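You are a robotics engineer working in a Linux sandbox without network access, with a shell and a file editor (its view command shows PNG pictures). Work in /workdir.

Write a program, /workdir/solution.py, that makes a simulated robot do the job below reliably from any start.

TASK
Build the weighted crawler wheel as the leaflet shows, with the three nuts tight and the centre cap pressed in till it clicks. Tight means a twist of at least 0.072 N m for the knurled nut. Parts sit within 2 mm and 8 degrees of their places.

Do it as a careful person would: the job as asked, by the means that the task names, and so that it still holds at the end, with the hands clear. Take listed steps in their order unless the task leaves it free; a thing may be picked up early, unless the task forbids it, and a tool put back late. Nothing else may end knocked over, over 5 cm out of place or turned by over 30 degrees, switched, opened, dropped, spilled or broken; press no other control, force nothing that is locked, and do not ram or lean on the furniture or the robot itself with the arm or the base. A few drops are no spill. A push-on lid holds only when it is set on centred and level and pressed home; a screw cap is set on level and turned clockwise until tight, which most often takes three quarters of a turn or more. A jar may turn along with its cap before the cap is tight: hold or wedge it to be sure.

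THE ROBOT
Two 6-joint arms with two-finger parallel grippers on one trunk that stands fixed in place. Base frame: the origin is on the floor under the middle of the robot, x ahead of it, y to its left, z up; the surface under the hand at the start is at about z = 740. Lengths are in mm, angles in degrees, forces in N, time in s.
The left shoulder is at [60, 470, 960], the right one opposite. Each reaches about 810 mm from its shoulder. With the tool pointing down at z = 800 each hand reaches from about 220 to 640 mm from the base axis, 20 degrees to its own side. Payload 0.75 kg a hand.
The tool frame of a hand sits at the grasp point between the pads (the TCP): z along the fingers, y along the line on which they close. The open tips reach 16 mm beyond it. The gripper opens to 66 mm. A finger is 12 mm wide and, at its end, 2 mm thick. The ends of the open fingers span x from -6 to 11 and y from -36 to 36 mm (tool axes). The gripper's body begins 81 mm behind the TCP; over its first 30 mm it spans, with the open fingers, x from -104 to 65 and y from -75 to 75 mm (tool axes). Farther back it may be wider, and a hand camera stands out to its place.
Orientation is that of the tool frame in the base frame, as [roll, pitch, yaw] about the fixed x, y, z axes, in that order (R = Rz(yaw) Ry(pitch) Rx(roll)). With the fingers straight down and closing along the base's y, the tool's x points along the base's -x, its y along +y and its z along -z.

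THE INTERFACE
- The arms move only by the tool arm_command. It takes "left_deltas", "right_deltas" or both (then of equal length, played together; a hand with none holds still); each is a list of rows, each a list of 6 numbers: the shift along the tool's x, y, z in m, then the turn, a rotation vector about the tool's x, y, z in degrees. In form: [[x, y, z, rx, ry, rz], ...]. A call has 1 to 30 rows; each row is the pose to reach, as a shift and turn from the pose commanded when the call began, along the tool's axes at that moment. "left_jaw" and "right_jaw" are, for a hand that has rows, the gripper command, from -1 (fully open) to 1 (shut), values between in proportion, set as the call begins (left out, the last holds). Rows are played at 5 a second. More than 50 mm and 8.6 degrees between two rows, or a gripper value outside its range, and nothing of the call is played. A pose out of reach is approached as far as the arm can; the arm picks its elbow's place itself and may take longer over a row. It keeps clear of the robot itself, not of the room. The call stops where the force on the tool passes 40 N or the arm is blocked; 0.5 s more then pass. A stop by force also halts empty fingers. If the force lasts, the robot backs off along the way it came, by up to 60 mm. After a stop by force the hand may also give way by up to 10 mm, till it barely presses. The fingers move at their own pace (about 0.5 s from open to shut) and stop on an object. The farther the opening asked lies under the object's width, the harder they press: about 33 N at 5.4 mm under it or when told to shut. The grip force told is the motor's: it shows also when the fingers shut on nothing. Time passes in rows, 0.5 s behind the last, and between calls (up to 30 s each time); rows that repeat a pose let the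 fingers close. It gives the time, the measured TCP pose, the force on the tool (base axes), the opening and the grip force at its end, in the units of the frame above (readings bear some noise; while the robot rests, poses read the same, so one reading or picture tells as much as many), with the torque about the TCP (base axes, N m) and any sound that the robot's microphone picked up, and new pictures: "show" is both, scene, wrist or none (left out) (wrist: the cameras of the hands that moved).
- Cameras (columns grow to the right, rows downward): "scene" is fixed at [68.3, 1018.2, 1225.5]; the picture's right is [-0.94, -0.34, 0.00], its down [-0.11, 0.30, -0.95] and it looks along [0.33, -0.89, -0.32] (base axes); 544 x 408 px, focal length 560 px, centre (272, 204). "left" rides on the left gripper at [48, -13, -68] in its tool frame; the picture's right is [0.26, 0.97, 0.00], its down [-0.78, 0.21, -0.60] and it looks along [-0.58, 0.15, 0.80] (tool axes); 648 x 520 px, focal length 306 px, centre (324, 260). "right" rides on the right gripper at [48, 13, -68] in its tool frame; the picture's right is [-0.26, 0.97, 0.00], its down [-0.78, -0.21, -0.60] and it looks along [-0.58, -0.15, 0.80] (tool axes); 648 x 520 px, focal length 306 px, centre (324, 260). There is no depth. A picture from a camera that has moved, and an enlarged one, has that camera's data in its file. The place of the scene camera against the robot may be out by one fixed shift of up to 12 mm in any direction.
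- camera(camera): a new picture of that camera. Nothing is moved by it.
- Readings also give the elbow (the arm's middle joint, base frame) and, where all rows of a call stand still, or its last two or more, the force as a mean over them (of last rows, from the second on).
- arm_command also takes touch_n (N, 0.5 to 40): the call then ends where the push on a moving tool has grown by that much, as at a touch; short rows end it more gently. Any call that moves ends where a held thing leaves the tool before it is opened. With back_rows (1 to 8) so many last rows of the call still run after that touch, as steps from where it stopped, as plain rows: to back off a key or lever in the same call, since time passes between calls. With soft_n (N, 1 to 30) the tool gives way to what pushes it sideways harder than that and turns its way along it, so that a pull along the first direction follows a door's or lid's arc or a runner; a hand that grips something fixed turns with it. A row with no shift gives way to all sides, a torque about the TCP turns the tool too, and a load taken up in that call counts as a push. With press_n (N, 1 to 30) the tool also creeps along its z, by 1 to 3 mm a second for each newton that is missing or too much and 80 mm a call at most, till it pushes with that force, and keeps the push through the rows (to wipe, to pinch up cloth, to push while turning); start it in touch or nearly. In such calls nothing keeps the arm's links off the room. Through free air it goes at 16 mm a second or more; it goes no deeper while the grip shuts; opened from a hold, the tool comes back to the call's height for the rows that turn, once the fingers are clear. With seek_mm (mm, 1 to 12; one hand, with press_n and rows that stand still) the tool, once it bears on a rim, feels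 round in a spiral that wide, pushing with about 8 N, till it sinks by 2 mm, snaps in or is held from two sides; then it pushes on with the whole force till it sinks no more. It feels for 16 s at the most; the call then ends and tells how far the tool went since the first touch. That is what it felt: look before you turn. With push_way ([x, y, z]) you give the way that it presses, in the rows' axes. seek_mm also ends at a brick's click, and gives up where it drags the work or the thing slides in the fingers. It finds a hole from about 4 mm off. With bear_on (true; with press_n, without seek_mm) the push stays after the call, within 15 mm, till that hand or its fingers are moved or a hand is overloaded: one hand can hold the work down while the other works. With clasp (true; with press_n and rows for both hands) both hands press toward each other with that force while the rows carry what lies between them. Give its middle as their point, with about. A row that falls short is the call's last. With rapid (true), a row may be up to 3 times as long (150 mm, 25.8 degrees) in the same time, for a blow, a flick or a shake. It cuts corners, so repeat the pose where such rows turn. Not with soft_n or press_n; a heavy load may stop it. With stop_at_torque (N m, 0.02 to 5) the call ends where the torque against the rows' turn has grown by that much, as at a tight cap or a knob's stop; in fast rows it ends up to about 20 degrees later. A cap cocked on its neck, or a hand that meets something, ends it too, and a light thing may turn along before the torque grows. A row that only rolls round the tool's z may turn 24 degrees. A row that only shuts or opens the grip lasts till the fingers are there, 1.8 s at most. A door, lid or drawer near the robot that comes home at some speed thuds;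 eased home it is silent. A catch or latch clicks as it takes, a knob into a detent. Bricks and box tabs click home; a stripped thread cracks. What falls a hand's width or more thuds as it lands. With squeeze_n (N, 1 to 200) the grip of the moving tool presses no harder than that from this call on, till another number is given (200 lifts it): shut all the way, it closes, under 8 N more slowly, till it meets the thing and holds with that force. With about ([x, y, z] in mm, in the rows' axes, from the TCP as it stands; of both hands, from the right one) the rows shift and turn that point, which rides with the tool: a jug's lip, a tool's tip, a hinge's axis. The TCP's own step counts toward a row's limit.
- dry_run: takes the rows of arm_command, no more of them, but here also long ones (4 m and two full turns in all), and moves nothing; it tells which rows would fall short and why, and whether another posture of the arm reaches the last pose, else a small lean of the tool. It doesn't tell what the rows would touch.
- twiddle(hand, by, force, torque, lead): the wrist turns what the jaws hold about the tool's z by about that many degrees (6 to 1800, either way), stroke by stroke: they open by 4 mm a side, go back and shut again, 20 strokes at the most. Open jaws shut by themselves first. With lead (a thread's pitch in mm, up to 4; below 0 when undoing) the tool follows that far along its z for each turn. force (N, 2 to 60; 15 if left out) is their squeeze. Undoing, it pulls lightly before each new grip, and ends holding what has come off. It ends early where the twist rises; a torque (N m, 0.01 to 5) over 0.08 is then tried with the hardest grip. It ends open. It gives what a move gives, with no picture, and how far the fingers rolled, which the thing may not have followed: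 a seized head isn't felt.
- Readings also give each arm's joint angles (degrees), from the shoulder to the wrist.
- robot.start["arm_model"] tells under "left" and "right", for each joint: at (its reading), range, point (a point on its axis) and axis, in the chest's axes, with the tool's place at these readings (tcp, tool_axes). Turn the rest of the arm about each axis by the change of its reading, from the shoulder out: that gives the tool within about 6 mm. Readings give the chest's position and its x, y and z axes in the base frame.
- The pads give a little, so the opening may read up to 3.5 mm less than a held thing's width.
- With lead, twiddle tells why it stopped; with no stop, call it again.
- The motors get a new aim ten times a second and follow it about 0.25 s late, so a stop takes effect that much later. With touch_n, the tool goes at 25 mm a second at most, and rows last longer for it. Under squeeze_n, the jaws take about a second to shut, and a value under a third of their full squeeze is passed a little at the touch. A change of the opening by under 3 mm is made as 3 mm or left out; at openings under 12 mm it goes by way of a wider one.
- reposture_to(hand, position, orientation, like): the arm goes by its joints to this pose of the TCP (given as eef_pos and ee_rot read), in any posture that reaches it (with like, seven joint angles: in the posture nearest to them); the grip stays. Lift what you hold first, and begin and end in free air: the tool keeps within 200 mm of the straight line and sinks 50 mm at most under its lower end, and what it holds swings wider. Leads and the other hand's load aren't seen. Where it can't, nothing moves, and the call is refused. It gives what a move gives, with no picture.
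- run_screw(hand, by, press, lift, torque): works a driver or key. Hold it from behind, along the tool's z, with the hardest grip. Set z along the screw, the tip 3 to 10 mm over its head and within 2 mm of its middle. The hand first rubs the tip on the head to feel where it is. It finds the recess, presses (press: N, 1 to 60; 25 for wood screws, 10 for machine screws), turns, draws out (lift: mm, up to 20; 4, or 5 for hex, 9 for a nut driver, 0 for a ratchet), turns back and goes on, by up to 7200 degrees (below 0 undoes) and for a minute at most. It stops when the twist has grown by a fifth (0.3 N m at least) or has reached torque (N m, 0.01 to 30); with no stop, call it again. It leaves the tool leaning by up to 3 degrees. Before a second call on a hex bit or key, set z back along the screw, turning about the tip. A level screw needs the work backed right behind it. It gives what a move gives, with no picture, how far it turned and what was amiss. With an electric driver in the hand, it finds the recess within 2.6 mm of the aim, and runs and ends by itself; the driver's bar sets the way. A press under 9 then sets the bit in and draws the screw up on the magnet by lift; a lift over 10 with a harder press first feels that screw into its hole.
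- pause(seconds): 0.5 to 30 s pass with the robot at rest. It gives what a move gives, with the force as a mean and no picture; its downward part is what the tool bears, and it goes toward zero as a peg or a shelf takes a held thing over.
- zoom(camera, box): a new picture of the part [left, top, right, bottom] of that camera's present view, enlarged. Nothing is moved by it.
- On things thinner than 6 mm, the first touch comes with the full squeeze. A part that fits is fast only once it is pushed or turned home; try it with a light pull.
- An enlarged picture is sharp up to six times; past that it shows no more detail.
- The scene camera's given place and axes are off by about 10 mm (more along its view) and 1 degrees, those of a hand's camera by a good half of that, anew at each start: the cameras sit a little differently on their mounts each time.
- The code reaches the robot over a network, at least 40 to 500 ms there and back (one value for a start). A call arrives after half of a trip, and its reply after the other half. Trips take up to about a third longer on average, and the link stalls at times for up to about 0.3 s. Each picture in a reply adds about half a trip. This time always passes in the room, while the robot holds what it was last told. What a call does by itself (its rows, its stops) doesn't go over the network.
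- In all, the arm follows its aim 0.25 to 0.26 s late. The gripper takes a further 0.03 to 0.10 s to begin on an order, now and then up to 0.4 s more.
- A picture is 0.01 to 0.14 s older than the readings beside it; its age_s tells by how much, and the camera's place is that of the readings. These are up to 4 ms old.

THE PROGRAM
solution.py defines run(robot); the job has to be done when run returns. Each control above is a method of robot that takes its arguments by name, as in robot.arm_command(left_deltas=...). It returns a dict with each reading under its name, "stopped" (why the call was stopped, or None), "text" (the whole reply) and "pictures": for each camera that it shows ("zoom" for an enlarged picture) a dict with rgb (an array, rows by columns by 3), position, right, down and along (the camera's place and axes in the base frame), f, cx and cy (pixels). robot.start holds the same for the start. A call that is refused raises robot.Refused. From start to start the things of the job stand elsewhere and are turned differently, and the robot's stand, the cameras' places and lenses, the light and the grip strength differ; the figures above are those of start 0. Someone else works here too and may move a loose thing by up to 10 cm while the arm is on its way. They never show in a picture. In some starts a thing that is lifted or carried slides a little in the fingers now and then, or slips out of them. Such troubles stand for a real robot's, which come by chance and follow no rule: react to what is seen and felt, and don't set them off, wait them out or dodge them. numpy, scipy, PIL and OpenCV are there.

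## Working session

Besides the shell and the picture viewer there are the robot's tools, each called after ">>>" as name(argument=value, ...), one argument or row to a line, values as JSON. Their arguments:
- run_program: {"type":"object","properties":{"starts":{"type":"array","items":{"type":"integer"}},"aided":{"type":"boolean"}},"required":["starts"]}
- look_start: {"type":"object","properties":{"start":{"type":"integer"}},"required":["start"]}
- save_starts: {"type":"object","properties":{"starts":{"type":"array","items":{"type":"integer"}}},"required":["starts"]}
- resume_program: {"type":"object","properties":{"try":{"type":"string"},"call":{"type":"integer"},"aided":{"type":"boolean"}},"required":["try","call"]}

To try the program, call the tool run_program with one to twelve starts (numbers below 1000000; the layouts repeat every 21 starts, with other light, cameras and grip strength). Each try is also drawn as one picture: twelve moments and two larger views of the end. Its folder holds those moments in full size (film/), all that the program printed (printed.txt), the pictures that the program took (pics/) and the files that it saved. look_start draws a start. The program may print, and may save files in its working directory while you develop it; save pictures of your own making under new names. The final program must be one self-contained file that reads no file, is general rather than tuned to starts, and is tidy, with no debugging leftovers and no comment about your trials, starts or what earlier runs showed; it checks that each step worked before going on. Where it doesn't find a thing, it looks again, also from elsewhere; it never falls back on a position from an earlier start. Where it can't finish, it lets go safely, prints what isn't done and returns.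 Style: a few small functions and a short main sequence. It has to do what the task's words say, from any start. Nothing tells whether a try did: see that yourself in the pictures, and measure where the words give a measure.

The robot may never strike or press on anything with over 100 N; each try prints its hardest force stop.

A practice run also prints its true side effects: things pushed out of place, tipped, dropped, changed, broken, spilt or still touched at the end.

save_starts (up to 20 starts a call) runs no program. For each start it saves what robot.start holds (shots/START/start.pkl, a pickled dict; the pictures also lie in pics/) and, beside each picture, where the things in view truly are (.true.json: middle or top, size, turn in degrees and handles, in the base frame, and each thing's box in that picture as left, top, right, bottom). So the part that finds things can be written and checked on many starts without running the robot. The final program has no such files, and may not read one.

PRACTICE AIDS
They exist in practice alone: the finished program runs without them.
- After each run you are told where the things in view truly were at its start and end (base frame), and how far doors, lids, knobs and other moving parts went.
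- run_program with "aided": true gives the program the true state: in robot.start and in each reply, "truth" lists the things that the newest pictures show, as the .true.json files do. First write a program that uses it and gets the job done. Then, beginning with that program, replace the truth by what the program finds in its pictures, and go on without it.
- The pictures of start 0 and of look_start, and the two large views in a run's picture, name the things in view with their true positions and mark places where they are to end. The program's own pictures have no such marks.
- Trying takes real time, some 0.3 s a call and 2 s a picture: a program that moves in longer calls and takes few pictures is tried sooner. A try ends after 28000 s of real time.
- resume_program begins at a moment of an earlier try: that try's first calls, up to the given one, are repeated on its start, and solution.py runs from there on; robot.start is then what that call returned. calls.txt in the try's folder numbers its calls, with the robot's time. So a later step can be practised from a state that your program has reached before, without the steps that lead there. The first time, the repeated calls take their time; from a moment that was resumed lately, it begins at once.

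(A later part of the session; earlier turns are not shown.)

```bash
cd /workdir; cat src/a_core.py
```

```text
"""Builds the weighted crawler wheel with two soft arms and their hand cameras.

Lengths are in mm and angles in degrees. A pose is a 4 x 4 matrix; most helpers also take stacks of them.
"""
from itertools import product

import cv2
import numpy as np
from numpy.linalg import inv, norm
from scipy.optimize import least_squares
from scipy.spatial import ConvexHull
from scipy.spatial.transform import Rotation

TABLE = 740.0
BOARD = 747.0
CRUISE = 803.0
STAND = (200, 835.0)


class Trouble(Exception):
    """A step did not work out."""


# ---------------------------------------------------------------- geometry

def shift(v):
    v = np.asarray(v, float)
    T = np.tile(np.eye(4), v.shape[:-1] + (1, 1))
    T[..., :3, 3] = v
    return T


def up(height):
    return shift(np.multiply.outer(height, (0, 0, 1)))


def turn(v):
    """The pose of a rotation vector."""
    v = np.asarray(v, float)
    T = shift(0 * v)
    T[..., :3, :3] = Rotation.from_rotvec(v.reshape(-1, 3), degrees=True).as_matrix().reshape(v.shape + (3,))
    return T


def rx(angle):
    return turn(np.multiply.outer(angle, (1, 0, 0)))


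def ry(angle):
    return turn(np.multiply.outer(angle, (0, 1, 0)))


def rz(angle):
    return turn(np.multiply.outer(angle, (0, 0, 1)))


def rotvec(T):
    return Rotation.from_matrix(T[..., :3, :3]).as_rotvec(degrees=True)


def origin(T):
    return T[..., :3, 3]


def carry(T, points):
    return np.asarray(points, float) @ np.swapaxes(T[..., :3, :3], -1, -2) + origin(T)[..., None, :]


def nudge(step, about):
    """A shift by step[:3] and a turn by step[3:] round the point `about`."""
    return shift(about + step[..., :3]) @ turn(step[..., 3:]) @ shift(-about)


def heading(v):
    return np.degrees(np.arctan2(v[..., 1], v[..., 0]))


def lean(T):
    """The angle between the pose's z axis and the vertical."""
    return np.degrees(np.arccos(np.clip(T[..., 2, 2], -1, 1)))


def polar(radius, angle, z=0.0):
    a = np.radians(angle)
    return np.stack(np.broadcast_arrays(radius * np.cos(a), radius * np.sin(a), z), -1)


def grid(*axes):
    """Every combination of the values, as one array for each axis."""
    return np.array(list(product(*axes)), float).T


# ---------------------------------------------------------------- the arms

SHOULDER = {'left': np.array([60., 470, 960]), 'right': np.array([60., -470, 960])}
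UPPER_ARM, FOREARM, HAND = (59.55, 0, 300), 300, 199.7
LOWEST = np.array([-170, -60, 37, -140, 12, -168])
HIGHEST = np.array([170, 66.5, 160, 140, 120, 168])
STIFFNESS = np.array([250, 265, 250, 140, 150, 20])  # N m a radian


def forward(side, q):
    a = np.moveaxis(q, -1, 0)
    return (shift(SHOULDER[side]) @ rz(a[0]) @ ry(a[1]) @ shift(UPPER_ARM) @ ry(a[2]) @ up(FOREARM)
            @ rz(a[3]) @ ry(a[4]) @ rz(a[5]) @ up(HAND))


def inverse(side, T):
    """The joint angles for a tool pose; out of reach, the elbow comes out straight."""
    wrist = origin(T) - HAND * T[..., :3, 2] - SHOULDER[side]
    out, high, upper = norm(wrist[..., :2], axis=-1), wrist[..., 2], norm(UPPER_ARM)
    span = np.hypot(out, high)
    rise = np.arctan2(out, high) - np.arccos(np.clip((upper**2 + span**2 - FOREARM**2) / (2 * upper * span), -1, 1))
    fore = np.degrees(np.arctan2(out - upper * np.sin(rise), high - upper * np.cos(rise)))
    shoulder = np.degrees(rise - np.arctan2(UPPER_ARM[0], UPPER_ARM[2]))
    W = ry(-fore) @ rz(-heading(wrist)) @ T
    return np.stack([heading(wrist), shoulder, fore - shoulder, heading(W[..., :2, 2]), lean(W),
                     heading(W[..., 2, :2] * (-1, 1))], -1)


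def slack(q):
    """How far the joints keep from their limits, and the wrist from the robot's body; bad below zero."""
    upper, fore = np.radians(q[..., 1]), np.radians(q[..., 1] + q[..., 2])
    out = UPPER_ARM[0] * np.cos(upper) + UPPER_ARM[2] * np.sin(upper) + FOREARM * np.sin(fore)
    return np.minimum(np.minimum(q - LOWEST, HIGHEST - q).min(-1), (out - 250) / 4)


def sag(q):
    """How far gravity pulls each joint past its command."""
    a = np.radians(np.moveaxis(q, -1, 0))
    sin, cos = np.sin(a), np.cos(a)
    fore_sin, fore_cos = np.sin(a[1] + a[2]), np.cos(a[1] + a[2])
    tool = fore_sin * cos[4] + fore_cos * cos[3] * sin[4]
    return np.stack([0 * tool, .88 * (sin[1] + .2 * cos[1]) + .53 * fore_sin + .21 * tool, .56 * fore_sin,
                     -.41 * fore_sin * sin[3] * sin[4],
                     .37 * (fore_sin * cos[3] * cos[4] + fore_cos * sin[4]), 0 * tool], -1)


def friction(q):
    """How far each joint trails its command when it moves."""
    return (.03, .14, .18, .14, .2, .13) + abs(sag(q)) * (0, .6, .45, 0, .3, 0)


def pointing(side, point, tilt=0.0, sway=0.0, spin=0.0):
    """The tool at a point, pointing down but for a tilt away from the shoulder and a sway sideways."""
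    point = np.asarray(point, float)
    return shift(point) @ rz(heading(point - SHOULDER[side])) @ ry(180 - np.asarray(tilt)) @ rx(sway) @ rz(spin)


def camera_pose(picture):
    T = shift(picture['position'])
    u, _, v = np.linalg.svd(np.array([picture['right'], picture['down'], picture['along']]).T)
    T[:3, :3] = u @ v
    return T


class Arm:
    """One arm: its readings, its last command, and what the cameras have taught about its errors."""

    def __init__(self, robot, side):
        self.robot, self.side = robot, side
        self.error = np.zeros(12)
        self.note(robot.start)
        self.aim = self.q
        self.told_mount = self.mount = inv(forward(side, self.q)) @ camera_pose(robot.start['pictures'][side])
        self.load, self.parked, self.unsure, self.pair = None, True, True, [self]

    def note(self, reply):
        T = shift(reply[self.side + '_eef_pos'])
        T[:3, :3] = Rotation.from_euler('xyz', reply[self.side + '_ee_rot'], degrees=True).as_matrix()
        self.q, self.opening = inverse(self.side, T), reply[self.side + '_opening']
        return reply

    def true(self, q, error=None):
        """Where the tool really is at these joint readings."""
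        error = self.error if error is None else error
        return forward(self.side, q + error[:6] + error[6:] * sag(q))

    def joints(self, T):
        """The joint readings at which the tool really is at T."""
        q = inverse(self.side, T) - self.error[:6]
        return q - self.error[6:] * sag(q)

    @property
    def pose(self):
        return self.true(self.q)

    def posture(self, q):
        """Go by the joints to q, which also makes the command known again."""
        self.aim = q - sag(q)
        T = forward(self.side, self.aim)
        angles = Rotation.from_matrix(T[:3, :3]).as_euler('xyz', degrees=True)
        self.note(self.robot.reposture_to(hand=self.side, position=origin(T).tolist(), orientation=angles.tolist()))
        self.unsure = False

    def play(self, aims, opening=None, **options):
        """Send joint commands as rows; gives the last reply."""
        if opening is not None:
            options[self.side + '_jaw'] = float(np.clip(1 - opening / 33, -1, 1))
        for first in range(0, len(aims), 30):
            batch = np.array(aims[first:first + 30])
            steps = inv(forward(self.side, self.aim)) @ forward(self.side, batch)
            options[self.side + '_deltas'] = np.c_[origin(steps) / 1000, rotvec(steps)].tolist()
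            self.aim = batch[-1]
            reply = self.send(options)
            if reply['stopped'] or 'out of reach' in reply['text']:
                self.unsure = True
                raise Trouble(f"the {self.side} arm was stopped ({reply['stopped'] or 'out of reach'})")
        return reply

    def send(self, options):
        """One call of the robot. A stop sets the commands of both arms to about where they are."""
        reply = self.robot.arm_command(**options)
        for arm in self.pair:
            arm.note(reply)
            if reply['stopped']:
                arm.aim, arm.unsure = arm.q - sag(arm.q) / 2, True
        return reply

    def between(self, a, b):
        """Rows from one joint command to another, none of them too long."""
        step = inv(forward(self.side, a)) @ forward(self.side, b)
        if norm(origin(step)) < 46 and norm(rotvec(step)) < 7.5:
            return [b]
        return self.between(a, (a + b) / 2) + self.between((a + b) / 2, b)

    def follow(self, way, rest=True, **options):
        """Run through joint readings, leading each joint by its sag and friction; `rest` drops the lead at the end."""
        way = np.vstack([self.q, way])
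        aims = list(way[1:] - sag(way[1:]) + friction(way[1:]) * np.clip(np.diff(way, axis=0) / .03, -1, 1))
        aims = [self.aim] + aims + [aims[-1]] * 2 + [way[-1] - sag(way[-1])] * rest
        return self.play([row for a, b in zip(aims, aims[1:]) for row in self.between(a, b)], **options)

    def line(self, *poses, speed=12.0, **options):
        """Go straight from one true pose to the next, by `speed` mm a row."""
        way = [self.pose]
        for T in poses:
            here = way[-1]
            step = np.r_[origin(T) - origin(here), rotvec(T @ inv(here))]
            count = 1 + int(max(norm(step[:3]) / speed, norm(step[3:]) / 6))
            way += list(nudge(np.linspace(0, step, count + 1)[1:], origin(here)) @ here)
        return self.follow(self.joints(np.array(way[1:])), **options)

    def jaws(self, opening, rows=3, **options):
        return self.play([self.aim] * rows, opening, **options)

    def bear(self, force):
        """Push straight down with the fingertips, by bending each joint's spring by its share of the load."""
        tips = forward(self.side, self.q + np.vstack([np.zeros(6), .01 * np.eye(6)])) @ shift(TIP)
        torque = force * np.degrees(tips[0, 2, 3] - tips[1:, 2, 3]) / 10
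        aim = self.q - sag(self.q) + np.degrees(torque / STIFFNESS) + friction(self.q) * np.clip(torque / .3, -1, 1)
        return self.play([*np.linspace(self.aim, aim, 7)[1:], aim, aim])

    def roll(self, to, opening, wait, step=23.5, **options):
        """Turn the last joint alone, after `wait` rows for the fingers; gives why it was stopped, if it was."""
        angle = to - self.aim[5]
        angles = [0] * wait + list(np.linspace(0, angle, 2 + int(abs(angle) / step))[1:])
        options.update({self.side + '_deltas': [[0, 0, 0, 0, 0, a] for a in angles], self.side + '_jaw': 1 - opening / 33})
        self.aim = np.r_[self.aim[:5], to]
        return self.send(options)['stopped'] or ''
```

```bash
cd /workdir; cat src/b_shapes.py src/c_vision.py
```

```text
# ---------------------------------------------------------------- the shapes of the parts and the hand

def arc(radius, z, centre=(0, 0, 0), start=0, stop=360):
    """Points on a level arc and their tangents."""
    count = int(4 + (10 + 2.2 * radius) * (stop - start) / 360)
    a = start + (stop - start) * (np.arange(count) + .5) / count
    return np.c_[polar(radius, a, z) + centre, polar(1, a + 90)]


def segment(a, b, count=None):
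    a, b = np.array(a, float), np.array(b, float)
    count = count or int(3 + norm(b - a) / 1.8)
    return np.c_[np.linspace(a, b, count + 2)[1:-1], np.tile((b - a) / norm(b - a), (count, 1))]


def hexagon(flats, z):
    return [segment(polar(flats / 3**.5, a, z), polar(flats / 3**.5, a + 60, z)) for a in range(0, 360, 60)]


def tube(radius, bottom, top, bore=0.0, at=(0, 0, 0)):
    return np.array([at[0], at[1], bore, radius, bottom, top])


def behind_tube(points, eye, solid, margin):
    """Which points a tube, grown by the margin, hides from the eye."""
    bore, radius, bottom, top = solid[2:] + margin * np.array([-1, 1, -1, 1])
    ray, off = eye - points, points[:, :2] - solid[:2]
    ends = np.sort(np.clip((np.array([[bottom], [top]]) - points[:, 2]) / (ray[:, 2] + 1e-9), 0, 1), 0)
    nearest = np.clip(-(off * ray[:, :2]).sum(1) / (ray[:, :2]**2).sum(1), *ends)
    away = [norm(off + t[:, None] * ray[:, :2], axis=1) for t in (nearest, *ends)]
    return (ends[1] > ends[0]) & (away[0] < radius) & (np.maximum(away[1], away[2]) > bore)


class Shape:
    """Edges to look for, tubes whose outlines count as edges too, and cores that only hide things."""

    def __init__(self, edges, tubes=(), cores=()):
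        self.fixed, self.tubes, self.cores = np.vstack(edges), list(tubes), list(tubes) + list(cores)
        self.radius = norm(self.fixed[:, :2], axis=1).max()
        self.height = self.fixed[:, 2].max()
        self.middle = np.array([0, 0, self.height / 2])
        self.skin = np.vstack([arc(r, z, (x, y, 0))[::3, :3] for x, y, _, r, *ends in self.cores for z in ends] or [0])

    def hides(self, points, eye, margin):
        hidden = np.zeros(len(points), bool)
        for solid in self.cores:
            hidden |= behind_tube(points, eye, solid, margin)
        return hidden

    def edges(self, eye):
        """The points and tangents that an eye, given in the shape's own frame, can see."""
        found = [self.fixed]
        for x, y, _, radius, bottom, top in self.tubes:
            toward = eye[:2] - (x, y)
            half = np.degrees(np.arccos(min(1, radius / norm(toward))))
            found += [segment(polar(radius, a, bottom) + (x, y, 0), polar(radius, a, top) + (x, y, 0))
                      for a in heading(toward) + np.array([half, -half]) if half > 35]
        found = np.vstack(found)
        return found[~self.hides(found[:, :3], eye, -.06)]


STUDS = polar(23, np.arange(0, 360, 120))
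BORES = polar(17.5, np.arange(30, 390, 60))
DECK, TYRE_TOP, STUD_TIP = 25.8, 42.8, 51.0
STUD_TUBES = [t for s in STUDS for t in (tube(1.8, DECK, 42, at=s), tube(2, 43, 49, at=s))]
STUD_TIPS = [arc(1.1, STUD_TIP, s) for s in STUDS]

BARREL = Shape([arc(27.27, DECK), *hexagon(12.85, DECK), *[arc(6, DECK, b) for b in BORES], *STUD_TIPS],
               STUD_TUBES, [tube(27.27, 0, DECK)])
HUB = Shape([*hexagon(12, .4), *hexagon(12, 25.4), *hexagon(11.5, 0), *hexagon(11.5, 25.8), arc(2.15, 0), arc(2.15, 25.8),
             *[segment(polar(6.93, a, 0), polar(6.93, a, 25.8), 10) for a in range(0, 360, 60)]],
            [], [tube(6.05, .4, 25.4), tube(5.8, 0, 25.8)])
SLUG = Shape([arc(5.5, .8), arc(5.5, 30.2), arc(4.7, 31), arc(4.7, 0)], [tube(5.5, .8, 30.2)], [tube(4.7, 0, 31)])
WINDOWS = [edge for a in range(0, 360, 60) for edge in (
    arc(19, 14, start=a + 9, stop=a + 51), segment(polar(9, a + 19.5, 14), polar(19, a + 9, 14)),
    segment(polar(9, a + 40.5, 14), polar(19, a + 51, 14)))]
FACE = Shape([arc(27.3, 14), arc(27.3, 0), arc(4.9, 14), *[arc(2.5, 14, s) for s in STUDS], *WINDOWS], [tube(27.3, 0, 14)])
TYRE = Shape([arc(28.4, 38), arc(28.4, 1.5), arc(60.8, 32.7), arc(60.2, 4.6)], [],
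             [tube(60.2, 4.6, 32.7, 28.7), tube(50, 1.5, 38, 28.4)])
RING = Shape([*[arc(r, z) for r in (30.9, 18.7) for z in (0, 5.8)], *[arc(2.55, 5.8, s) for s in STUDS]],
             [tube(30.9, 0, 5.8, 18.7)])
NUT = Shape([arc(5.9, 2), arc(5.9, 11), arc(5.3, 0), arc(3, 0), arc(2.2, 11)], [tube(6.5, 2, 11)], [tube(5.3, 0, 2)])
CAP = Shape([arc(7.9, 6), arc(7.9, 20), arc(5.95, 22), arc(4.45, .9), arc(3.5, 0), arc(4.45, 6)],
            [tube(7.9, 6, 20), tube(4.45, .9, 6)], [tube(5.95, 20, 22), tube(3.5, 0, .9)])


def on_studs(shape, height):
    """A part at a height on the barrel, with the studs that stand out of it."""
    top = shape.fixed[shape.fixed[:, 2] == shape.height] + (0, 0, height, 0, 0, 0)
    return Shape([top, *STUD_TIPS], STUD_TUBES)


FACED, RINGED = on_studs(FACE, DECK), on_studs(RING, DECK + FACE.height)

TIP = np.array([3.75, 0, 16.2])
FINGER = np.array([[(8.66, 0, 16.2), (8.66, 1.87, 16.2), (-1.16, 1.87, 16.2), (-1.16, 0, 16.2)],
                   [(15.8, 3.55, -20), (15.8, 17.95, -20), (-14.23, 17.95, -20), (-14.23, 3.55, -20)],
                   [(21, 4, -37), (21, 28, -37), (-21, 28, -37), (-21, 4, -37)],
                   [(20, 4, -52), (20, 33, -52), (-25, 33, -52), (-25, 4, -52)],
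                   [(8, 4, -81), (8, 33, -81), (-25, 33, -81), (-25, 4, -81)]])
FINGER_FACES = [ConvexHull(FINGER[k:k + 2].reshape(-1, 3)).equations for k in range(4)]


def behind_fingers(points, eye, opening, margin):
    """Which points the fingers hide from the eye; all in the tool's frame."""
    hidden = np.zeros(len(points), bool)
    for sign, faces in product((1, -1), FINGER_FACES):
        a, b = (((p * (1, sign, 1) - (0, opening / 2, 0)) @ faces[:, :3].T + faces[:, 3] - margin) for p in (points, eye))
        t = a / (a - b + 1e-9)
        enter, leave = np.where(a > 0, np.where(b > 0, 2, t), 0).max(1), np.where((a <= 0) & (b > 0), t, 1).min(1)
        hidden |= enter < leave
    return hidden


def finger_outline(opening, eye):
    """The edges of the two fingertips that stand out against the background."""
    edges = []
    for sign in (1, -1):
        tip, root = (FINGER[:2] + (0, opening / 2, 0)) * (1, sign, 1)
        edges.append(segment(tip[1], root[1]))
        if sign * eye[1] < opening / 2 - 3:
            edges += [segment(tip[0], tip[3]), segment(tip[3], root[3])]
    return Shape(edges)


def block(xs, ys, zs):
    return grid(xs, ys, zs).T


FINGER_SKIN = np.array([[np.interp(-z, -FINGER[:, 0, 2], FINGER[:, k, axis]) for axis in range(3)]
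                        for z in (16.2, 13, 9, 4, -2, -10, -20, -37, -52, -81) for k in range(4)]).reshape(-1, 4, 3)
FINGER_SKIN = np.concatenate([FINGER_SKIN, (FINGER_SKIN[:, :2] + FINGER_SKIN[:, :1:-1]) / 2], 1).reshape(-1, 3)
BODY_SKIN = np.vstack([block((-32, 3, 38), np.linspace(-78, 78, 9), (-81, -115)),
                       block((38, 52, 65), (-28, -14, 0, 14, 28), (-61, -85)),
                       block((-55, -72, -89, -106), (-34, -17, 0, 17, 34), (-103, -130)),
                       block((-35, 0, 35), (-35, 0, 35), (-150, -200))])


def hand_skin(opening):
    """Points all over the hand, in the tool's frame."""
    finger = FINGER_SKIN + (0, opening / 2, 0)
    return np.vstack([finger, finger * (1, -1, 1), BODY_SKIN])


# ---------------------------------------------------------------- measuring in pictures

FREE = np.array([20., 20, 20, 30, 30, 30])
UPRIGHT = np.array([20., 20, 2, .7, .7, 30])


class View:
    """What a hand camera sees, or would see, at some joint readings."""

    def __init__(self, arm, q, rgb=None, f=306, cx=324, cy=260):
        self.rgb, self.f, self.centre = rgb, f, np.array([cx, cy]) - .5
        self.arm, self.q, self.opening, self.tool = arm, q, arm.opening, arm.true(q)
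        self.camera = self.tool @ arm.mount
        self.load = arm.load and (arm.load.shape, arm.load.grip)

    def project(self, points):
        local = carry(inv(self.camera), points)
        return local[..., :2] / np.maximum(local[..., 2:], 1e-3) * self.f + self.centre

    def plane(self, corner, pitch):
        """The homography to the picture from a level grid with its first point at the corner."""
        lens = np.c_[self.f * np.eye(3, 2), (*self.centre, 1)]
        return lens @ (inv(self.camera) @ shift(corner))[:3, (0, 1, 3)] * (pitch, pitch, 1)

    def hides(self, points, margin=.6):
        """Which points lie outside the picture, behind a finger or behind what the fingers hold."""
        hidden = (abs(self.project(points) - (323.5, 259.5)) > (320, 256)).any(1)
        points, eye = carry(inv(self.tool), points), origin(self.arm.mount)
        if self.opening is not None:
            hidden |= behind_fingers(points, eye, self.opening, margin)
        if self.load:
            shape, grip = self.load
            hidden |= shape.hides(carry(inv(grip), points), carry(inv(grip), [eye])[0], margin)
        return hidden

    def outline(self, shape, T):
        """The visible edge points of a shape: in space, in the picture, and their normals there."""
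        edges = shape.edges(origin(inv(T) @ self.camera))
        points = carry(T, edges[:, :3])
        seen = ~self.hides(points)
        points, at = points[seen], self.project(points[seen])
        along = self.project(points + .01 * edges[seen, 3:] @ T[:3, :3].T) - at
        return points, at, along[:, ::-1] * (1, -1) / (norm(along, axis=1, keepdims=True) + 1e-12)

    def nearest_edges(self, at, normal, span):
        """The offset along each normal to the best edge nearby, and how clear that edge is (0 to 1)."""
        steps = np.arange(-span - 1.5, span + 1.6, .5)
        spots = at[:, None] + steps[:, None] * normal[:, None]
        along = normal[:, None, ::-1] * (1, -1)
        image = self.rgb.astype(np.float32)
        profile = np.mean([cv2.remap(image, np.float32(spots + k * along), None, cv2.INTER_LINEAR,
                                     borderMode=cv2.BORDER_REPLICATE) for k in np.linspace(-2.4, 2.4, 5)], 0)
        profile = cv2.GaussianBlur(profile, (7, 1), 1.4)
        slope = norm(profile[:, 2:] - profile[:, :-2], axis=2)
        peak = (slope[:, 1:-1] >= slope[:, :-2]) & (slope[:, 1:-1] > slope[:, 2:])
        contrast = peak * slope[:, 1:-1] / (profile[:, 2:-2].mean(2) + 25)
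        best = np.argmax(np.sqrt(contrast) * np.exp(-.5 * (steps[2:-2] / span)**2), 1)
        rows = np.arange(len(at))
        a, b, c = (slope[rows, best + k] for k in range(3))
        offset = steps[best + 2] + np.clip(.25 * (a - c) / np.minimum(a - 2 * b + c, -1e-6), -.5, .5)
        return offset, np.clip((contrast[rows, best] - .02) / .05, 0, 1)


def refine(sights, T, doubt=FREE, spans=(10, 7, 5, 3, 2, 2), prior=None):
    """Fit the pose T to the edges in the (view, shape) pairs; `doubt` is how far it may be from the prior.

    Gives the pose and the share of the edge points that found a clear edge."""
    prior, middle = T if prior is None else prior, sights[0][1].middle[None]
    for span in spans:
        centre, slopes, offsets, weights = carry(T, middle)[0], [], [], []
        for view, shape in sights:
            points, at, normal = view.outline(shape, T)
            if len(points) < 8:
                return T, 0.0
            offset, weight = view.nearest_edges(at, normal, span)
            nudged = carry(nudge(.01 * np.eye(6), centre), points)
            slopes.append(((view.project(nudged) - at) * normal).sum(2).T / .01)
            offsets.append(offset)
            weights.append(weight)
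        J, offset, weight = np.vstack(slopes), np.concatenate(offsets), np.concatenate(weights)
        gone = np.r_[centre - carry(prior, middle)[0], rotvec(T @ inv(prior))]
        step, scale = np.zeros(6), max(.6, span / 4)
        for _ in range(5):
            w = weight / (1 + ((J @ step - offset) / scale)**2) * 30 / (len(offset) * scale**2)
            step = np.linalg.solve(J.T * w @ J + np.diag(doubt**-2.), J.T * w @ offset - gone / doubt**2)
        T = nudge(step, centre) @ T
    return T, float(np.mean(weight * np.exp(-.5 * ((J @ step - offset) / 1.2)**2)))


def candidates(view, shape, poses, reach):
    """Slide each pose on the level by up to `reach` mm to where its edges match the picture best; best first."""
    centre = carry(poses[0], shape.fixed[:, :3]).mean(0)
    per_mm = view.f / norm(centre - origin(view.camera))
    size = np.hypot(shape.radius, shape.height / 2) + 3
    fine = min(per_mm * 1.5, 12 / size**.55)
    half, wide = int(1.3 * size * fine) + 4, int((1.3 * size + reach) * fine) + 4
    plane = view.plane(centre - (wide / fine, wide / fine, 0), 1 / fine)
    image = cv2.GaussianBlur(np.log(view.rgb.astype(np.float32) + 20), (0, 0), max(.5, .5 * per_mm / fine))
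    image = cv2.warpPerspective(image, plane, (2 * wide + 1,) * 2, flags=cv2.INTER_LINEAR | cv2.WARP_INVERSE_MAP,
                                borderMode=cv2.BORDER_REPLICATE)
    gx, gy = cv2.Sobel(image, -1, 1, 0) / 8, cv2.Sobel(image, -1, 0, 1) / 8
    field = np.dstack([(gx * gx - gy * gy).sum(2), 2 * (gx * gy).sum(2)])
    field = cv2.GaussianBlur(field / ((gx * gx + gy * gy).sum(2)[..., None] + .05**2), (0, 0), .7)
    found = []
    for T in poses:
        _, at, normal = view.outline(shape, T)
        if len(at) >= 8:
            spots, ahead = cv2.perspectiveTransform(np.array([at, at + normal[:, ::-1] * (1, -1)]), inv(plane))
            u, v = np.clip(np.round(spots).astype(int) + half - wide, 0, 2 * half).T
            template = np.zeros((2 * half + 1, 2 * half + 1, 2), np.float32)
            np.add.at(template, (v, u), polar(-1, 2 * heading(ahead - spots))[:, :2] / (len(u) + 10))
            _, score, _, where = cv2.minMaxLoc(cv2.matchTemplate(field, template, cv2.TM_CCORR))
            found.append((score, shift((*np.add(where, half - wide) / fine, 0)) @ T))
    return [T for _, T in sorted(found, key=lambda pair: -pair[0])] or [poses[0]]


def snap(arm, point=None, width=None):
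    """A picture from the hand; with a point, enlarged so that it spans about `width` mm there."""
    if point is None:
        picture = arm.robot.camera(camera=arm.side)['pictures'][arm.side]
    else:
        local = carry(inv(arm.pose @ arm.mount), [point])[0]
        half = np.array([324, 260]) * np.clip(306 * width / local[2] / 520, 1 / 5, 1)
        at = np.clip(local[:2] / local[2] * 306 + (324, 260), half, (648, 520) - half)
        picture = arm.robot.zoom(camera=arm.side, box=np.r_[at - half, at + half].tolist())['pictures']['zoom']
    q = inverse(arm.side, camera_pose(picture) @ inv(arm.told_mount))
    return View(arm, q, *(picture[key] for key in ('rgb', 'f', 'cx', 'cy')))


def locate(view, shape, poses, reach, doubt=FREE):
    """The best fit of a shape near the given poses, and its score."""
    fits = [refine([(view, shape)], T, doubt) for T in candidates(view, shape, poses, reach)[:4]]
    return max(fits, key=lambda fit: fit[1])


def find_mount(arm):
    """Learn where the camera really sits on the hand, from the fingers at three openings."""
    views, fits = {}, []
    for opening in (15, 40, 66):
        arm.jaws(opening)
        views[arm.opening] = view = snap(arm, origin(arm.pose @ up(5)), 110)
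        view.camera, view.opening = arm.told_mount, None
    for start in grid((-5, 5), (-5, 5), (-6, 6)).T:
        sights = [(view, finger_outline(opening, origin(arm.told_mount) - start)) for opening, view in views.items()]
        fits.append(refine(sights, shift(start), np.array([9, 9, 9, .4, .4, .4]), (45, 30, 20, 12, 6, 3, 2), np.eye(4)))
    fingers, score = max(fits, key=lambda fit: fit[1])
    arm.mount = inv(fingers) @ arm.told_mount
    return score
```

```bash
cd /workdir; cat src/d_cell.py src/f_handle.py
```

```text
# ---------------------------------------------------------------- the kinds of parts and the bench

ALL_ROUND = np.arange(0, 360, 15)
THIRDS = np.arange(0, 360, 120)


class Kind:
    """A kind of part: its shape, how it may be held, and where it goes on the barrel.

    `width` is what the fingers span, `hold` the place on the part that they aim at, `repeat` the turn after which
    the part looks the same (0 if round), `entry` the height at which it meets the wheel and `rest` where it ends."""

    def __init__(self, name, shape, width, hold, yaws=ALL_ROUND, repeat=0, reversible=False, slant=0, pad=TIP[0],
                 places=((0, 0, 0),), turns=ALL_ROUND, entry=0.0, rest=0.0, guide=BARREL):
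        self.name, self.shape, self.width, self.repeat, self.reversible = name, shape, width, repeat, reversible
        self.places, self.turns, self.entry, self.rest, self.guide = np.array(places, float), turns, entry, rest, guide
        self.small = bool(shape.radius < 10)
        yaw, pitch, depth = grid(yaws, range(-180, 180, 5) if self.small else range(-50, 51, 5), (1.5, 3, 4.5))
        self.grips = (rz(yaw) @ shift((0, *hold)) @ ry(180 - pitch) @ up(depth - TIP[2])
                      @ shift(np.outer(np.where(pitch == 0, pad, TIP[0]), (-1, 0, 0))))
        self.direct = abs(pitch) <= slant
        stands = carry(self.grips, hand_skin(width))[..., 2].min(1) > .5
        self.costs = 100 * ~self.direct + 150 * ~stands + .2 * abs(pitch) - 8 * depth + 30 * (yaw % 60 > 0) * (repeat == 60)

    def turned_over(self, T):
        return T @ up(self.shape.height) @ rx(180)


BARRELS = Kind('barrel', BARREL, 54.5, (0, 17), repeat=120, slant=50)
HUBS = Kind('hex hub', HUB, 12.5, (0, 22), yaws=range(0, 360, 30), repeat=60, reversible=True,
            turns=np.arange(0, 360, 60), entry=DECK, rest=4)
SLUGS = Kind('brass slug', SLUG, 11, (0, 27), reversible=True, places=BORES, entry=DECK, rest=3.5)
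FACES = Kind('spoked face', FACE, 54.6, (0, 9.5), repeat=120, turns=THIRDS, entry=STUD_TIP, rest=DECK)
TYRES = Kind('tyre', TYRE, 32, (44.4, 31), turns=THIRDS - 30, entry=38, rest=1, guide=FACED)
RINGS = Kind('bead ring', RING, 12.2, (24.8, 5.3), yaws=np.add.outer(THIRDS, (-60, -45, -30, -15, 0)).ravel(),
             repeat=120, reversible=True, turns=THIRDS, entry=STUD_TIP, rest=DECK + FACE.height, guide=FACED)
NUTS = Kind('knurled nut', NUT, 13, (0, 7.5), pad=0, places=STUDS, entry=STUD_TIP, rest=45.6, guide=RINGED)
CAPS = Kind('centre cap', CAP, 15.8, (0, 18), turns=np.arange(0, 360, 60), entry=DECK + FACE.height,
            rest=DECK + FACE.height - 6, guide=FACED)

CORNER, PITCH, CELLS = np.array([150, -660]), 2, (350, 660)


def cells(points):
    """The squares of the bench's map under these points."""
    return np.clip(np.round((points[..., :2] - CORNER) / PITCH), 0, np.subtract(CELLS, 1)).astype(np.int32)


def lookup(chart, points):
    return chart[tuple(np.moveaxis(cells(points), -1, 0))]


def grown(chart, margin):
    size = 2 * int(margin / PITCH) + 1
    return cv2.dilate(chart, cv2.getStructuringElement(cv2.MORPH_ELLIPSE, (size, size)))


class Part:
    """A part where it was last seen; while it is held, `grip` is its pose in the tool's frame."""

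    def __init__(self, kind, pose):
        self.kind, self.shape, self.pose, self.grip = kind, kind.shape, pose, None

    @property
    def middle(self):
        return origin(self.pose @ shift(self.shape.middle))


class Cell:
    """All that is known: the arms, the bench's heights, the loose parts and the wheel as far as it is built."""

    def __init__(self, robot):
        self.arms = [Arm(robot, side) for side in SHOULDER]
        for arm in self.arms:
            arm.pair = self.arms
        self.ground = np.full(CELLS, TABLE, np.float32)
        self.ground[:(STAND[0] - CORNER[0]) // PITCH] = STAND[1]
        self.barrel, self.loose, self.fitted = None, [], []
        self.sightings, self.places, self.setbacks = [], [], 0

    def wheel(self):
        """The shapes and poses of the barrel and all that is on it."""
        return [(BARREL, self.barrel.pose)] + [(kind.shape, self.barrel.pose @ T) for kind, T in self.fitted]

    def guide(self, shape):
        """A shape in the barrel's frame, hidden where the fitted parts hide it."""
        cores = [core + np.r_[origin(T)[:2], 0, 0, T[2, 3], T[2, 3]] for kind, T in self.fitted for core in kind.shape.cores]
        return Shape([shape.fixed], shape.tubes, shape.cores + cores)

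    def relief(self, without=None):
        """The heights of the bench with everything on it."""
        heights = self.ground.copy()
        things = [(part.shape, part.pose) for part in self.loose if part is not without]
        for shape, T in things + (self.wheel() if without is not self.barrel else []):
            points = carry(T, shape.skin)
            outline = cv2.convexHull(cells(points)[:, ::-1].copy())
            heights = np.maximum(heights, cv2.fillConvexPoly(0 * heights, outline, float(points[:, 2].max())))
        return heights


# ---------------------------------------------------------------- moving about and learning the arms' errors

def headroom(cell, arm, T):
    """How far the hand at T, with what it holds, is above the cruising height and the leaflet."""
    points = hand_skin(arm.opening)
    if arm.load:
        points = np.vstack([points, carry(arm.load.grip, arm.load.shape.skin)])
    points = carry(T, points)
    return (points[..., 2] - np.maximum(CRUISE, lookup(cell.ground, points) + 20)).min(-1)


def raised(cell, arm, T):
    return up(np.maximum(0, -headroom(cell, arm, T))) @ T


def rise(cell, arm, **options):
    if headroom(cell, arm, arm.pose) < -6:
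        arm.line(raised(cell, arm, arm.pose), speed=15, **options)


def swing(cell, arm, T, **options):
    """Go over to T, or above it, at the cruising height or higher."""
    rise(cell, arm)
    if arm.unsure:
        arm.posture(np.clip(arm.q, LOWEST, HIGHEST))
    goal = arm.joints(raised(cell, arm, T))
    count = 1 + int((abs(goal - arm.q) / (4, 4, 6, 7, 7, 7)).max())
    way = arm.joints(raised(cell, arm, arm.true(np.linspace(arm.q, goal, count + 1)[1:])))
    arm.follow(np.clip(way, LOWEST - 3, HIGHEST + 2), **options)


def stance(arm, bearing, reach, tilt=0, z=950):
    """A pose in front of the shoulder; the bearing counts toward the middle of the bench."""
    shoulder = SHOULDER[arm.side]
    return pointing(arm.side, shoulder * (1, 1, 0) + polar(reach, -np.sign(shoulder[1]) * bearing, z), tilt)


def park(cell, arm):
    if not arm.parked:
        swing(cell, arm, stance(arm, 14, 290))
    arm.parked = True


def travel(cell, arm, T, **options):
    """Swing over to T once the other arm is out of the way."""
    park(cell, cell.arms[arm is cell.arms[0]])
    arm.parked = False
    swing(cell, arm, T, **options)


def descend(arm, T):
    """Go down the last bit to T, and again if the readings show too much of a miss."""
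    lead = np.zeros(3)
    for heights in ((8, 3, 0), (5, 5, 2, 0), (5, 5, 2, 0), (5, 5, 2, 0)):
        arm.line(*up(np.array(heights)) @ shift(lead) @ T)
        miss = origin(arm.pose @ shift(TIP)) - origin(T @ shift(TIP))
        dbg('      descend', miss)
        if norm(miss) < 1.7:
            return
        lead -= np.clip(miss, -3, 3) / 2


def viewpoints(cell, arm, point, distances, count):
    """Reachable poses that point the hand at a point, as unlike each other as may be."""
    tilt, sway, spin, distance = grid(range(-10, 50, 10), (-25, -12, 0, 12, 25), range(-120, 121, 30), distances)
    poses = pointing(arm.side, point, tilt, sway, spin) @ up(-distance)
    slant = lean(poses @ ry(160))
    poses = poses[(slack(arm.joints(poses)) > 1) & (headroom(cell, arm, poses) > 0) & (slant < 42)]
    if not len(poses):
        return []
    spread = arm.joints(poses) * (3, 3, 1.5, 1, 1, .4)
    chosen = [np.argmin(norm(spread - spread.mean(0), axis=1))]
    while len(chosen) < count:
        chosen.append(np.argmax(norm(spread[:, None] - spread[chosen], axis=2).min(1)))
    return [poses[k] for k in chosen[:1] + sorted(chosen[1:], key=lambda k: spread[k, 5])]


def calibrate(cell):
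    """Fit both arms' joint errors, and each place of the barrel, to all sightings of the barrel."""
    doubt = np.tile([2.] * 6 + [.7] * 6, 2)

    def misfit(x):
        out = [x[:24] / doubt]
        for arm, error in zip(cell.arms, x[:24].reshape(2, 12)):
            mine = [s[1:] for s in cell.sightings if s[0] == arm.side]
            if mine:
                place, q, seen = map(np.array, zip(*mine))
                at = x[24:].reshape(-1, 3)[place]
                deck = shift(at * (1, 1, 0)) @ up(TABLE + DECK) @ rz(at[:, 2])
                expected = inv(arm.true(q, error) @ arm.mount) @ deck
                off, far = origin(expected) - origin(seen), norm(origin(seen), axis=1, keepdims=True)
                off -= .6 * origin(seen) * (off * origin(seen)).sum(1, keepdims=True) / far**2
                twist = (rotvec(inv(expected) @ seen) + 60) % 120 - 60
                out += [(off / (.002 * far)).ravel(), (twist / (.001 * far)).ravel()]
        return np.concatenate(out)

    x = least_squares(misfit, np.r_[cell.arms[0].error, cell.arms[1].error, np.ravel(cell.places)], loss='soft_l1',
                      f_scale=2, max_nfev=40).x
    cell.arms[0].error, cell.arms[1].error, cell.places = x[:12], x[12:24], list(x[24:].reshape(-1, 3))
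    cell.barrel.pose = shift((*x[-3:-1], TABLE)) @ rz(x[-1])
    dbg('   rms', misfit(x)[24:].std(), cell.places[-1])


def study_barrel(cell, arm, distances, count):
    """Look at the barrel from several sides and learn the arm's errors from that; gives the good views' number."""
    good = 0
    for T in viewpoints(cell, arm, origin(cell.barrel.pose @ up(DECK)), distances, count):
        travel(cell, arm, T, opening=66)
        rough = not any(s[0] == arm.side for s in cell.sightings)
        view = snap(arm, origin(cell.barrel.pose @ up(DECK)), 190 if rough else 95)
        poses = cell.barrel.pose @ rz(np.arange(0, 120, 8) if rough else np.array([0]))
        seen, score = locate(view, BARREL, poses, 60 if rough else 25)
        dbg('barrel', arm.side, score, origin(seen), lean(seen))
        if score > .5:
            good += 1
            place = np.r_[origin(seen)[:2], heading(seen[:, 0])]
            if not cell.places or not rough and norm(place - cell.places[-1]) > 20:
                cell.places.append(place)
            cell.sightings.append((arm.side, len(cell.places) - 1, view.q, inv(view.camera) @ seen @ up(DECK)))
            calibrate(cell)
    return good


# ---------------------------------------------------------------- picking up and putting down

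def upright(T, shape):
    """The pose with its lean taken out, about the shape's middle."""
    return shift(origin(T @ shift(shape.middle))) @ rz(heading(T[:, 0])) @ shift(-shape.middle)


def rested(kind, T):
    """A measured pose put into the form that the grips are laid out for."""
    if kind.reversible and lean(T) > 120:
        T = kind.turned_over(T)
    if lean(T) < (9 if kind.small else 2):
        return upright(T, kind.shape)
    return T @ rz(heading(T[2, :2])) if kind.small and not kind.repeat else T


def guesses(kind, middle):
    """The ways in which a part may rest with its middle at a point."""
    turns = rz(np.arange(0, kind.repeat or 1, 10))
    if kind.small:
        yaw, pitch = grid(np.arange(0, 180 if kind.reversible else 360, 15), (90,))
        turns = np.concatenate([turns, rz(yaw) @ ry(pitch) @ rz(30)])
    return shift(middle) @ turns @ shift(-kind.shape.middle)


def span(shape):
    return 2.4 * np.hypot(shape.radius, shape.height / 2) + 12


def nearest_arm(cell, point):
    return min(cell.arms, key=lambda arm: norm(point - SHOULDER[arm.side]))


def observe(arm, part):
    """Measure how a loose part rests; tells whether it was seen."""
    view = snap(arm, part.middle, span(part.shape) + 20)
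    T, score = locate(view, part.shape, guesses(part.kind, part.middle), 14)
    dbg('   observe', part.kind.name, arm.side, score, origin(T), origin(T) - origin(part.pose), lean(T)); show(view, [(part.shape, T)])
    if score > .45:
        part.pose = rested(part.kind, T)
    return score > .45


def intrusion(heights, tools, opening, margin):
    """How deep the hand would dip into the things on the bench, if they were wider by the margin."""
    skin = hand_skin(opening)
    points = carry(tools, skin)
    needed = np.where(skin[:, 2] < -45, lookup(grown(heights, margin + 10), points) + 5,
                      lookup(grown(heights, margin), points))
    return (needed + .4 - points[..., 2]).max(-1, initial=0)


def gape(kind):
    """The opening at which the fingers go round a part."""
    return min(66, kind.width + (9 if kind.small else 14))


def strain(q):
    """A cost for joints near their limits or far from an easy posture."""
    return 3 * np.maximum(0, 5 - slack(q)) + .03 * abs(q[..., 5]) + .05 * abs(q[..., 3])


def choose_grip(cell, part, whim):
    """The best arm and grip for a part as it rests; `whim` stirs the choice. Gives the arm and the grip's number."""
    kind, options = part.kind, []
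    floor = carry(part.pose, part.shape.skin)[:, 2].min()
    heights = cell.relief(without=part)
    heights = np.where(heights > floor + 3.5, heights, floor).astype(np.float32)
    for arm, pose in product(cell.arms, [part.pose] + [kind.turned_over(part.pose)] * (kind.reversible and kind.small)):
        tools = pose @ kind.grips
        q = arm.joints(tools)
        fit = np.flatnonzero((tools[:, 2, 2] < -.55) & (abs(tools[:, 2, 1]) < .3) & (slack(q) > 0)
                             & (slack(arm.joints(up(45) @ tools)) > 0))
        cost = (kind.costs[fit] + strain(q[fit]) + 40 * abs(tools[fit, 2, 1]) + .03 * norm(q[fit] - arm.q, axis=1)
                + 150 * intrusion(heights, tools[fit], gape(kind), 2) + 3 * intrusion(heights, tools[fit], gape(kind), 6)
                + 8 * np.sin(np.radians(q[fit, 5] + 137 * whim)) * bool(whim))
        options += [(cost[k], arm, fit[k], pose) for k in np.argsort(cost)[:1] if cost[k] < 700]
    if not options:
        raise Trouble(f'the {kind.name} cannot be reached where it lies')
    cost, arm, number, part.pose = min(options, key=lambda option: option[0])
    dbg('grip for', kind.name, arm.side, cost, 'direct', kind.direct[number], 'tilt', lean(part.pose @ kind.grips[number] @ ry(180)), arm.joints(part.pose @ kind.grips[number]))
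    return arm, number


def hover(cell, part):
    """Bring a hand over a part and measure it from there; gives the arm and the number of the grip to use."""
    misses = 0
    arm, number = choose_grip(cell, part, cell.setbacks)
    for _ in range(5):
        travel(cell, arm, part.pose @ part.kind.grips[number], opening=max(gape(part.kind), 44))
        seen, looker = observe(arm, part), arm
        misses += not seen
        if misses > 1:
            break
        arm, number = choose_grip(cell, part, cell.setbacks + misses)
        change = inv(arm.pose) @ part.pose @ part.kind.grips[number]
        if seen and arm is looker and lean(change) < 11 and norm(rotvec(change)) < 35:
            return arm, number
    raise Trouble(f'the {part.kind.name} is not where it was')


def check_grip(arm):
    """Measure how the part sits in the fingers."""
    holds(arm)
    part = arm.load
    view = snap(arm, origin(arm.pose @ part.grip @ shift(part.shape.middle)), span(part.shape))
    view.tool, view.camera, view.load = np.eye(4), arm.mount, None
    swung = nudge(np.outer((0, -8, 8), (0, 0, 0, 0, 1, 0)), TIP) @ part.grip
    doubt = np.array([5, .4 if part.kind.small else 3, 3, 1.5, 15, 2 if part.kind.small else 10])
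    grip, score = max((refine([(view, part.shape)], T, doubt, prior=part.grip)
                       for T in [part.grip] + candidates(view, part.shape, swung, 6)), key=lambda fit: fit[1])
    dbg('   grip', score, arm.opening, origin(grip), origin(grip) - origin(part.grip), rotvec(grip @ inv(part.grip))); show(view, [(part.shape, grip)])
    if score < .35:
        raise Trouble(f'the {part.kind.name} does not sit well in the fingers')
    part.grip = grip


def holds(arm):
    if not -5 < arm.opening - arm.load.kind.width < 3:
        raise Trouble(f'the {arm.load.kind.name} is not in the fingers')


def pick(cell, part):
    """Take a loose part; gives the arm and whether its grip will do for fitting the part."""
    arm, number = hover(cell, part)
    tool = part.pose @ part.kind.grips[number]
    arm.line(raised(cell, arm, tool), up(14) @ tool, opening=gape(part.kind))
    descend(arm, tool)
    arm.jaws(0, rows=4)
    part.grip = inv(arm.pose) @ part.pose
    part.grip[1, 3] -= origin(inv(arm.pose) @ tool)[1]
    arm.load = part
    dbg('   shut', arm.opening)
    holds(arm)
    arm.line(up(5) @ arm.pose, up(12) @ arm.pose, raised(cell, arm, up(13) @ arm.pose))
    holds(arm)
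    return arm, part.kind.direct[number]


def let_go(cell, arm):
    part, arm.load = arm.load, None
    part.pose = arm.pose @ part.grip
    arm.jaws(min(66, arm.opening + 8))
    arm.line(up(5) @ arm.pose, up(12) @ arm.pose, raised(cell, arm, up(30) @ arm.pose))


def grip_yaw(part):
    """The turn about the part's axis at which the fingers hold it."""
    return heading(inv(part.grip)[:, 1]) - 90


def open_spots(heights, radius):
    """Points of the bare table with that much room around them."""
    x, y = grid(range(260, 520, 15), range(-480, 481, 15))
    spots = np.c_[x, y, 0 * x + TABLE]
    return spots[lookup(grown(heights, radius), spots) < TABLE + 1]


def choose_place(cell, arm, spots=None):
    """Where to put the held part: upright if the grip allows, else lying with its foot away from the shoulder."""
    part, heights = arm.load, cell.relief(without=arm.load)
    if spots is None:
        spots = open_spots(heights, part.shape.radius + 25)
        out = norm((spots - SHOULDER[arm.side])[:, :2], axis=1)
        spots = spots[(abs(out - 470) < 80) & (norm((spots - SITE)[:, :2], axis=1) > 110 + part.shape.radius)]
    number, yaw = grid(range(len(spots)), ALL_ROUND)
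    spots = spots[number.astype(int)]
    outward = heading(spots - SHOULDER[arm.side])
    lying = up(part.kind.width / 2) @ ry(-90) @ shift(-part.shape.middle)
    for rest, yaw_cost in ((np.eye(4), 0), (lying, .3))[:1 + part.kind.small]:
        poses = shift(spots) @ rz(outward + yaw) @ rest @ rz(-grip_yaw(part))
        tools = poses @ inv(part.grip)
        q = arm.joints(tools)
        fit = np.flatnonzero((slack(q) > 1) & (slack(arm.joints(up(60) @ tools)) > 0))
        cost = strain(q[fit]) + .1 * norm(q[fit] - arm.q, axis=1) + yaw_cost * abs((yaw[fit] + 180) % 360 - 180)
        fit = fit[np.argsort(cost)[:600]]
        fit = fit[intrusion(heights, up(1.5) @ tools[fit], gape(part.kind), 6) == 0]
        if len(fit):
            return poses[fit[0]]
    raise Trouble(f'there is no room to put the {part.kind.name} down')


def put_down(cell, arm, spots=None):
    part, pose = arm.load, choose_place(cell, arm, spots)
    dbg('put', origin(pose), lean(pose), arm.joints(pose @ inv(part.grip)))
    travel(cell, arm, pose @ inv(part.grip))
    check_grip(arm)
    arm.line(*up(np.array([14, 8, 4, 2, 0, -2])) @ pose @ inv(part.grip))
    dbg('   down', origin(arm.pose @ part.grip) - origin(pose))
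    let_go(cell, arm)
    part.pose = rested(part.kind, part.pose)


def fetch(cell, part):
    """Get a part into a hand in a grip that will do for fitting it, by way of the table if need be."""
    for _ in range(4):
        arm, direct = pick(cell, part)
        if direct:
            return arm
        put_down(cell, arm)
    raise Trouble(f'the {part.kind.name} could not be got into a good grip')
```

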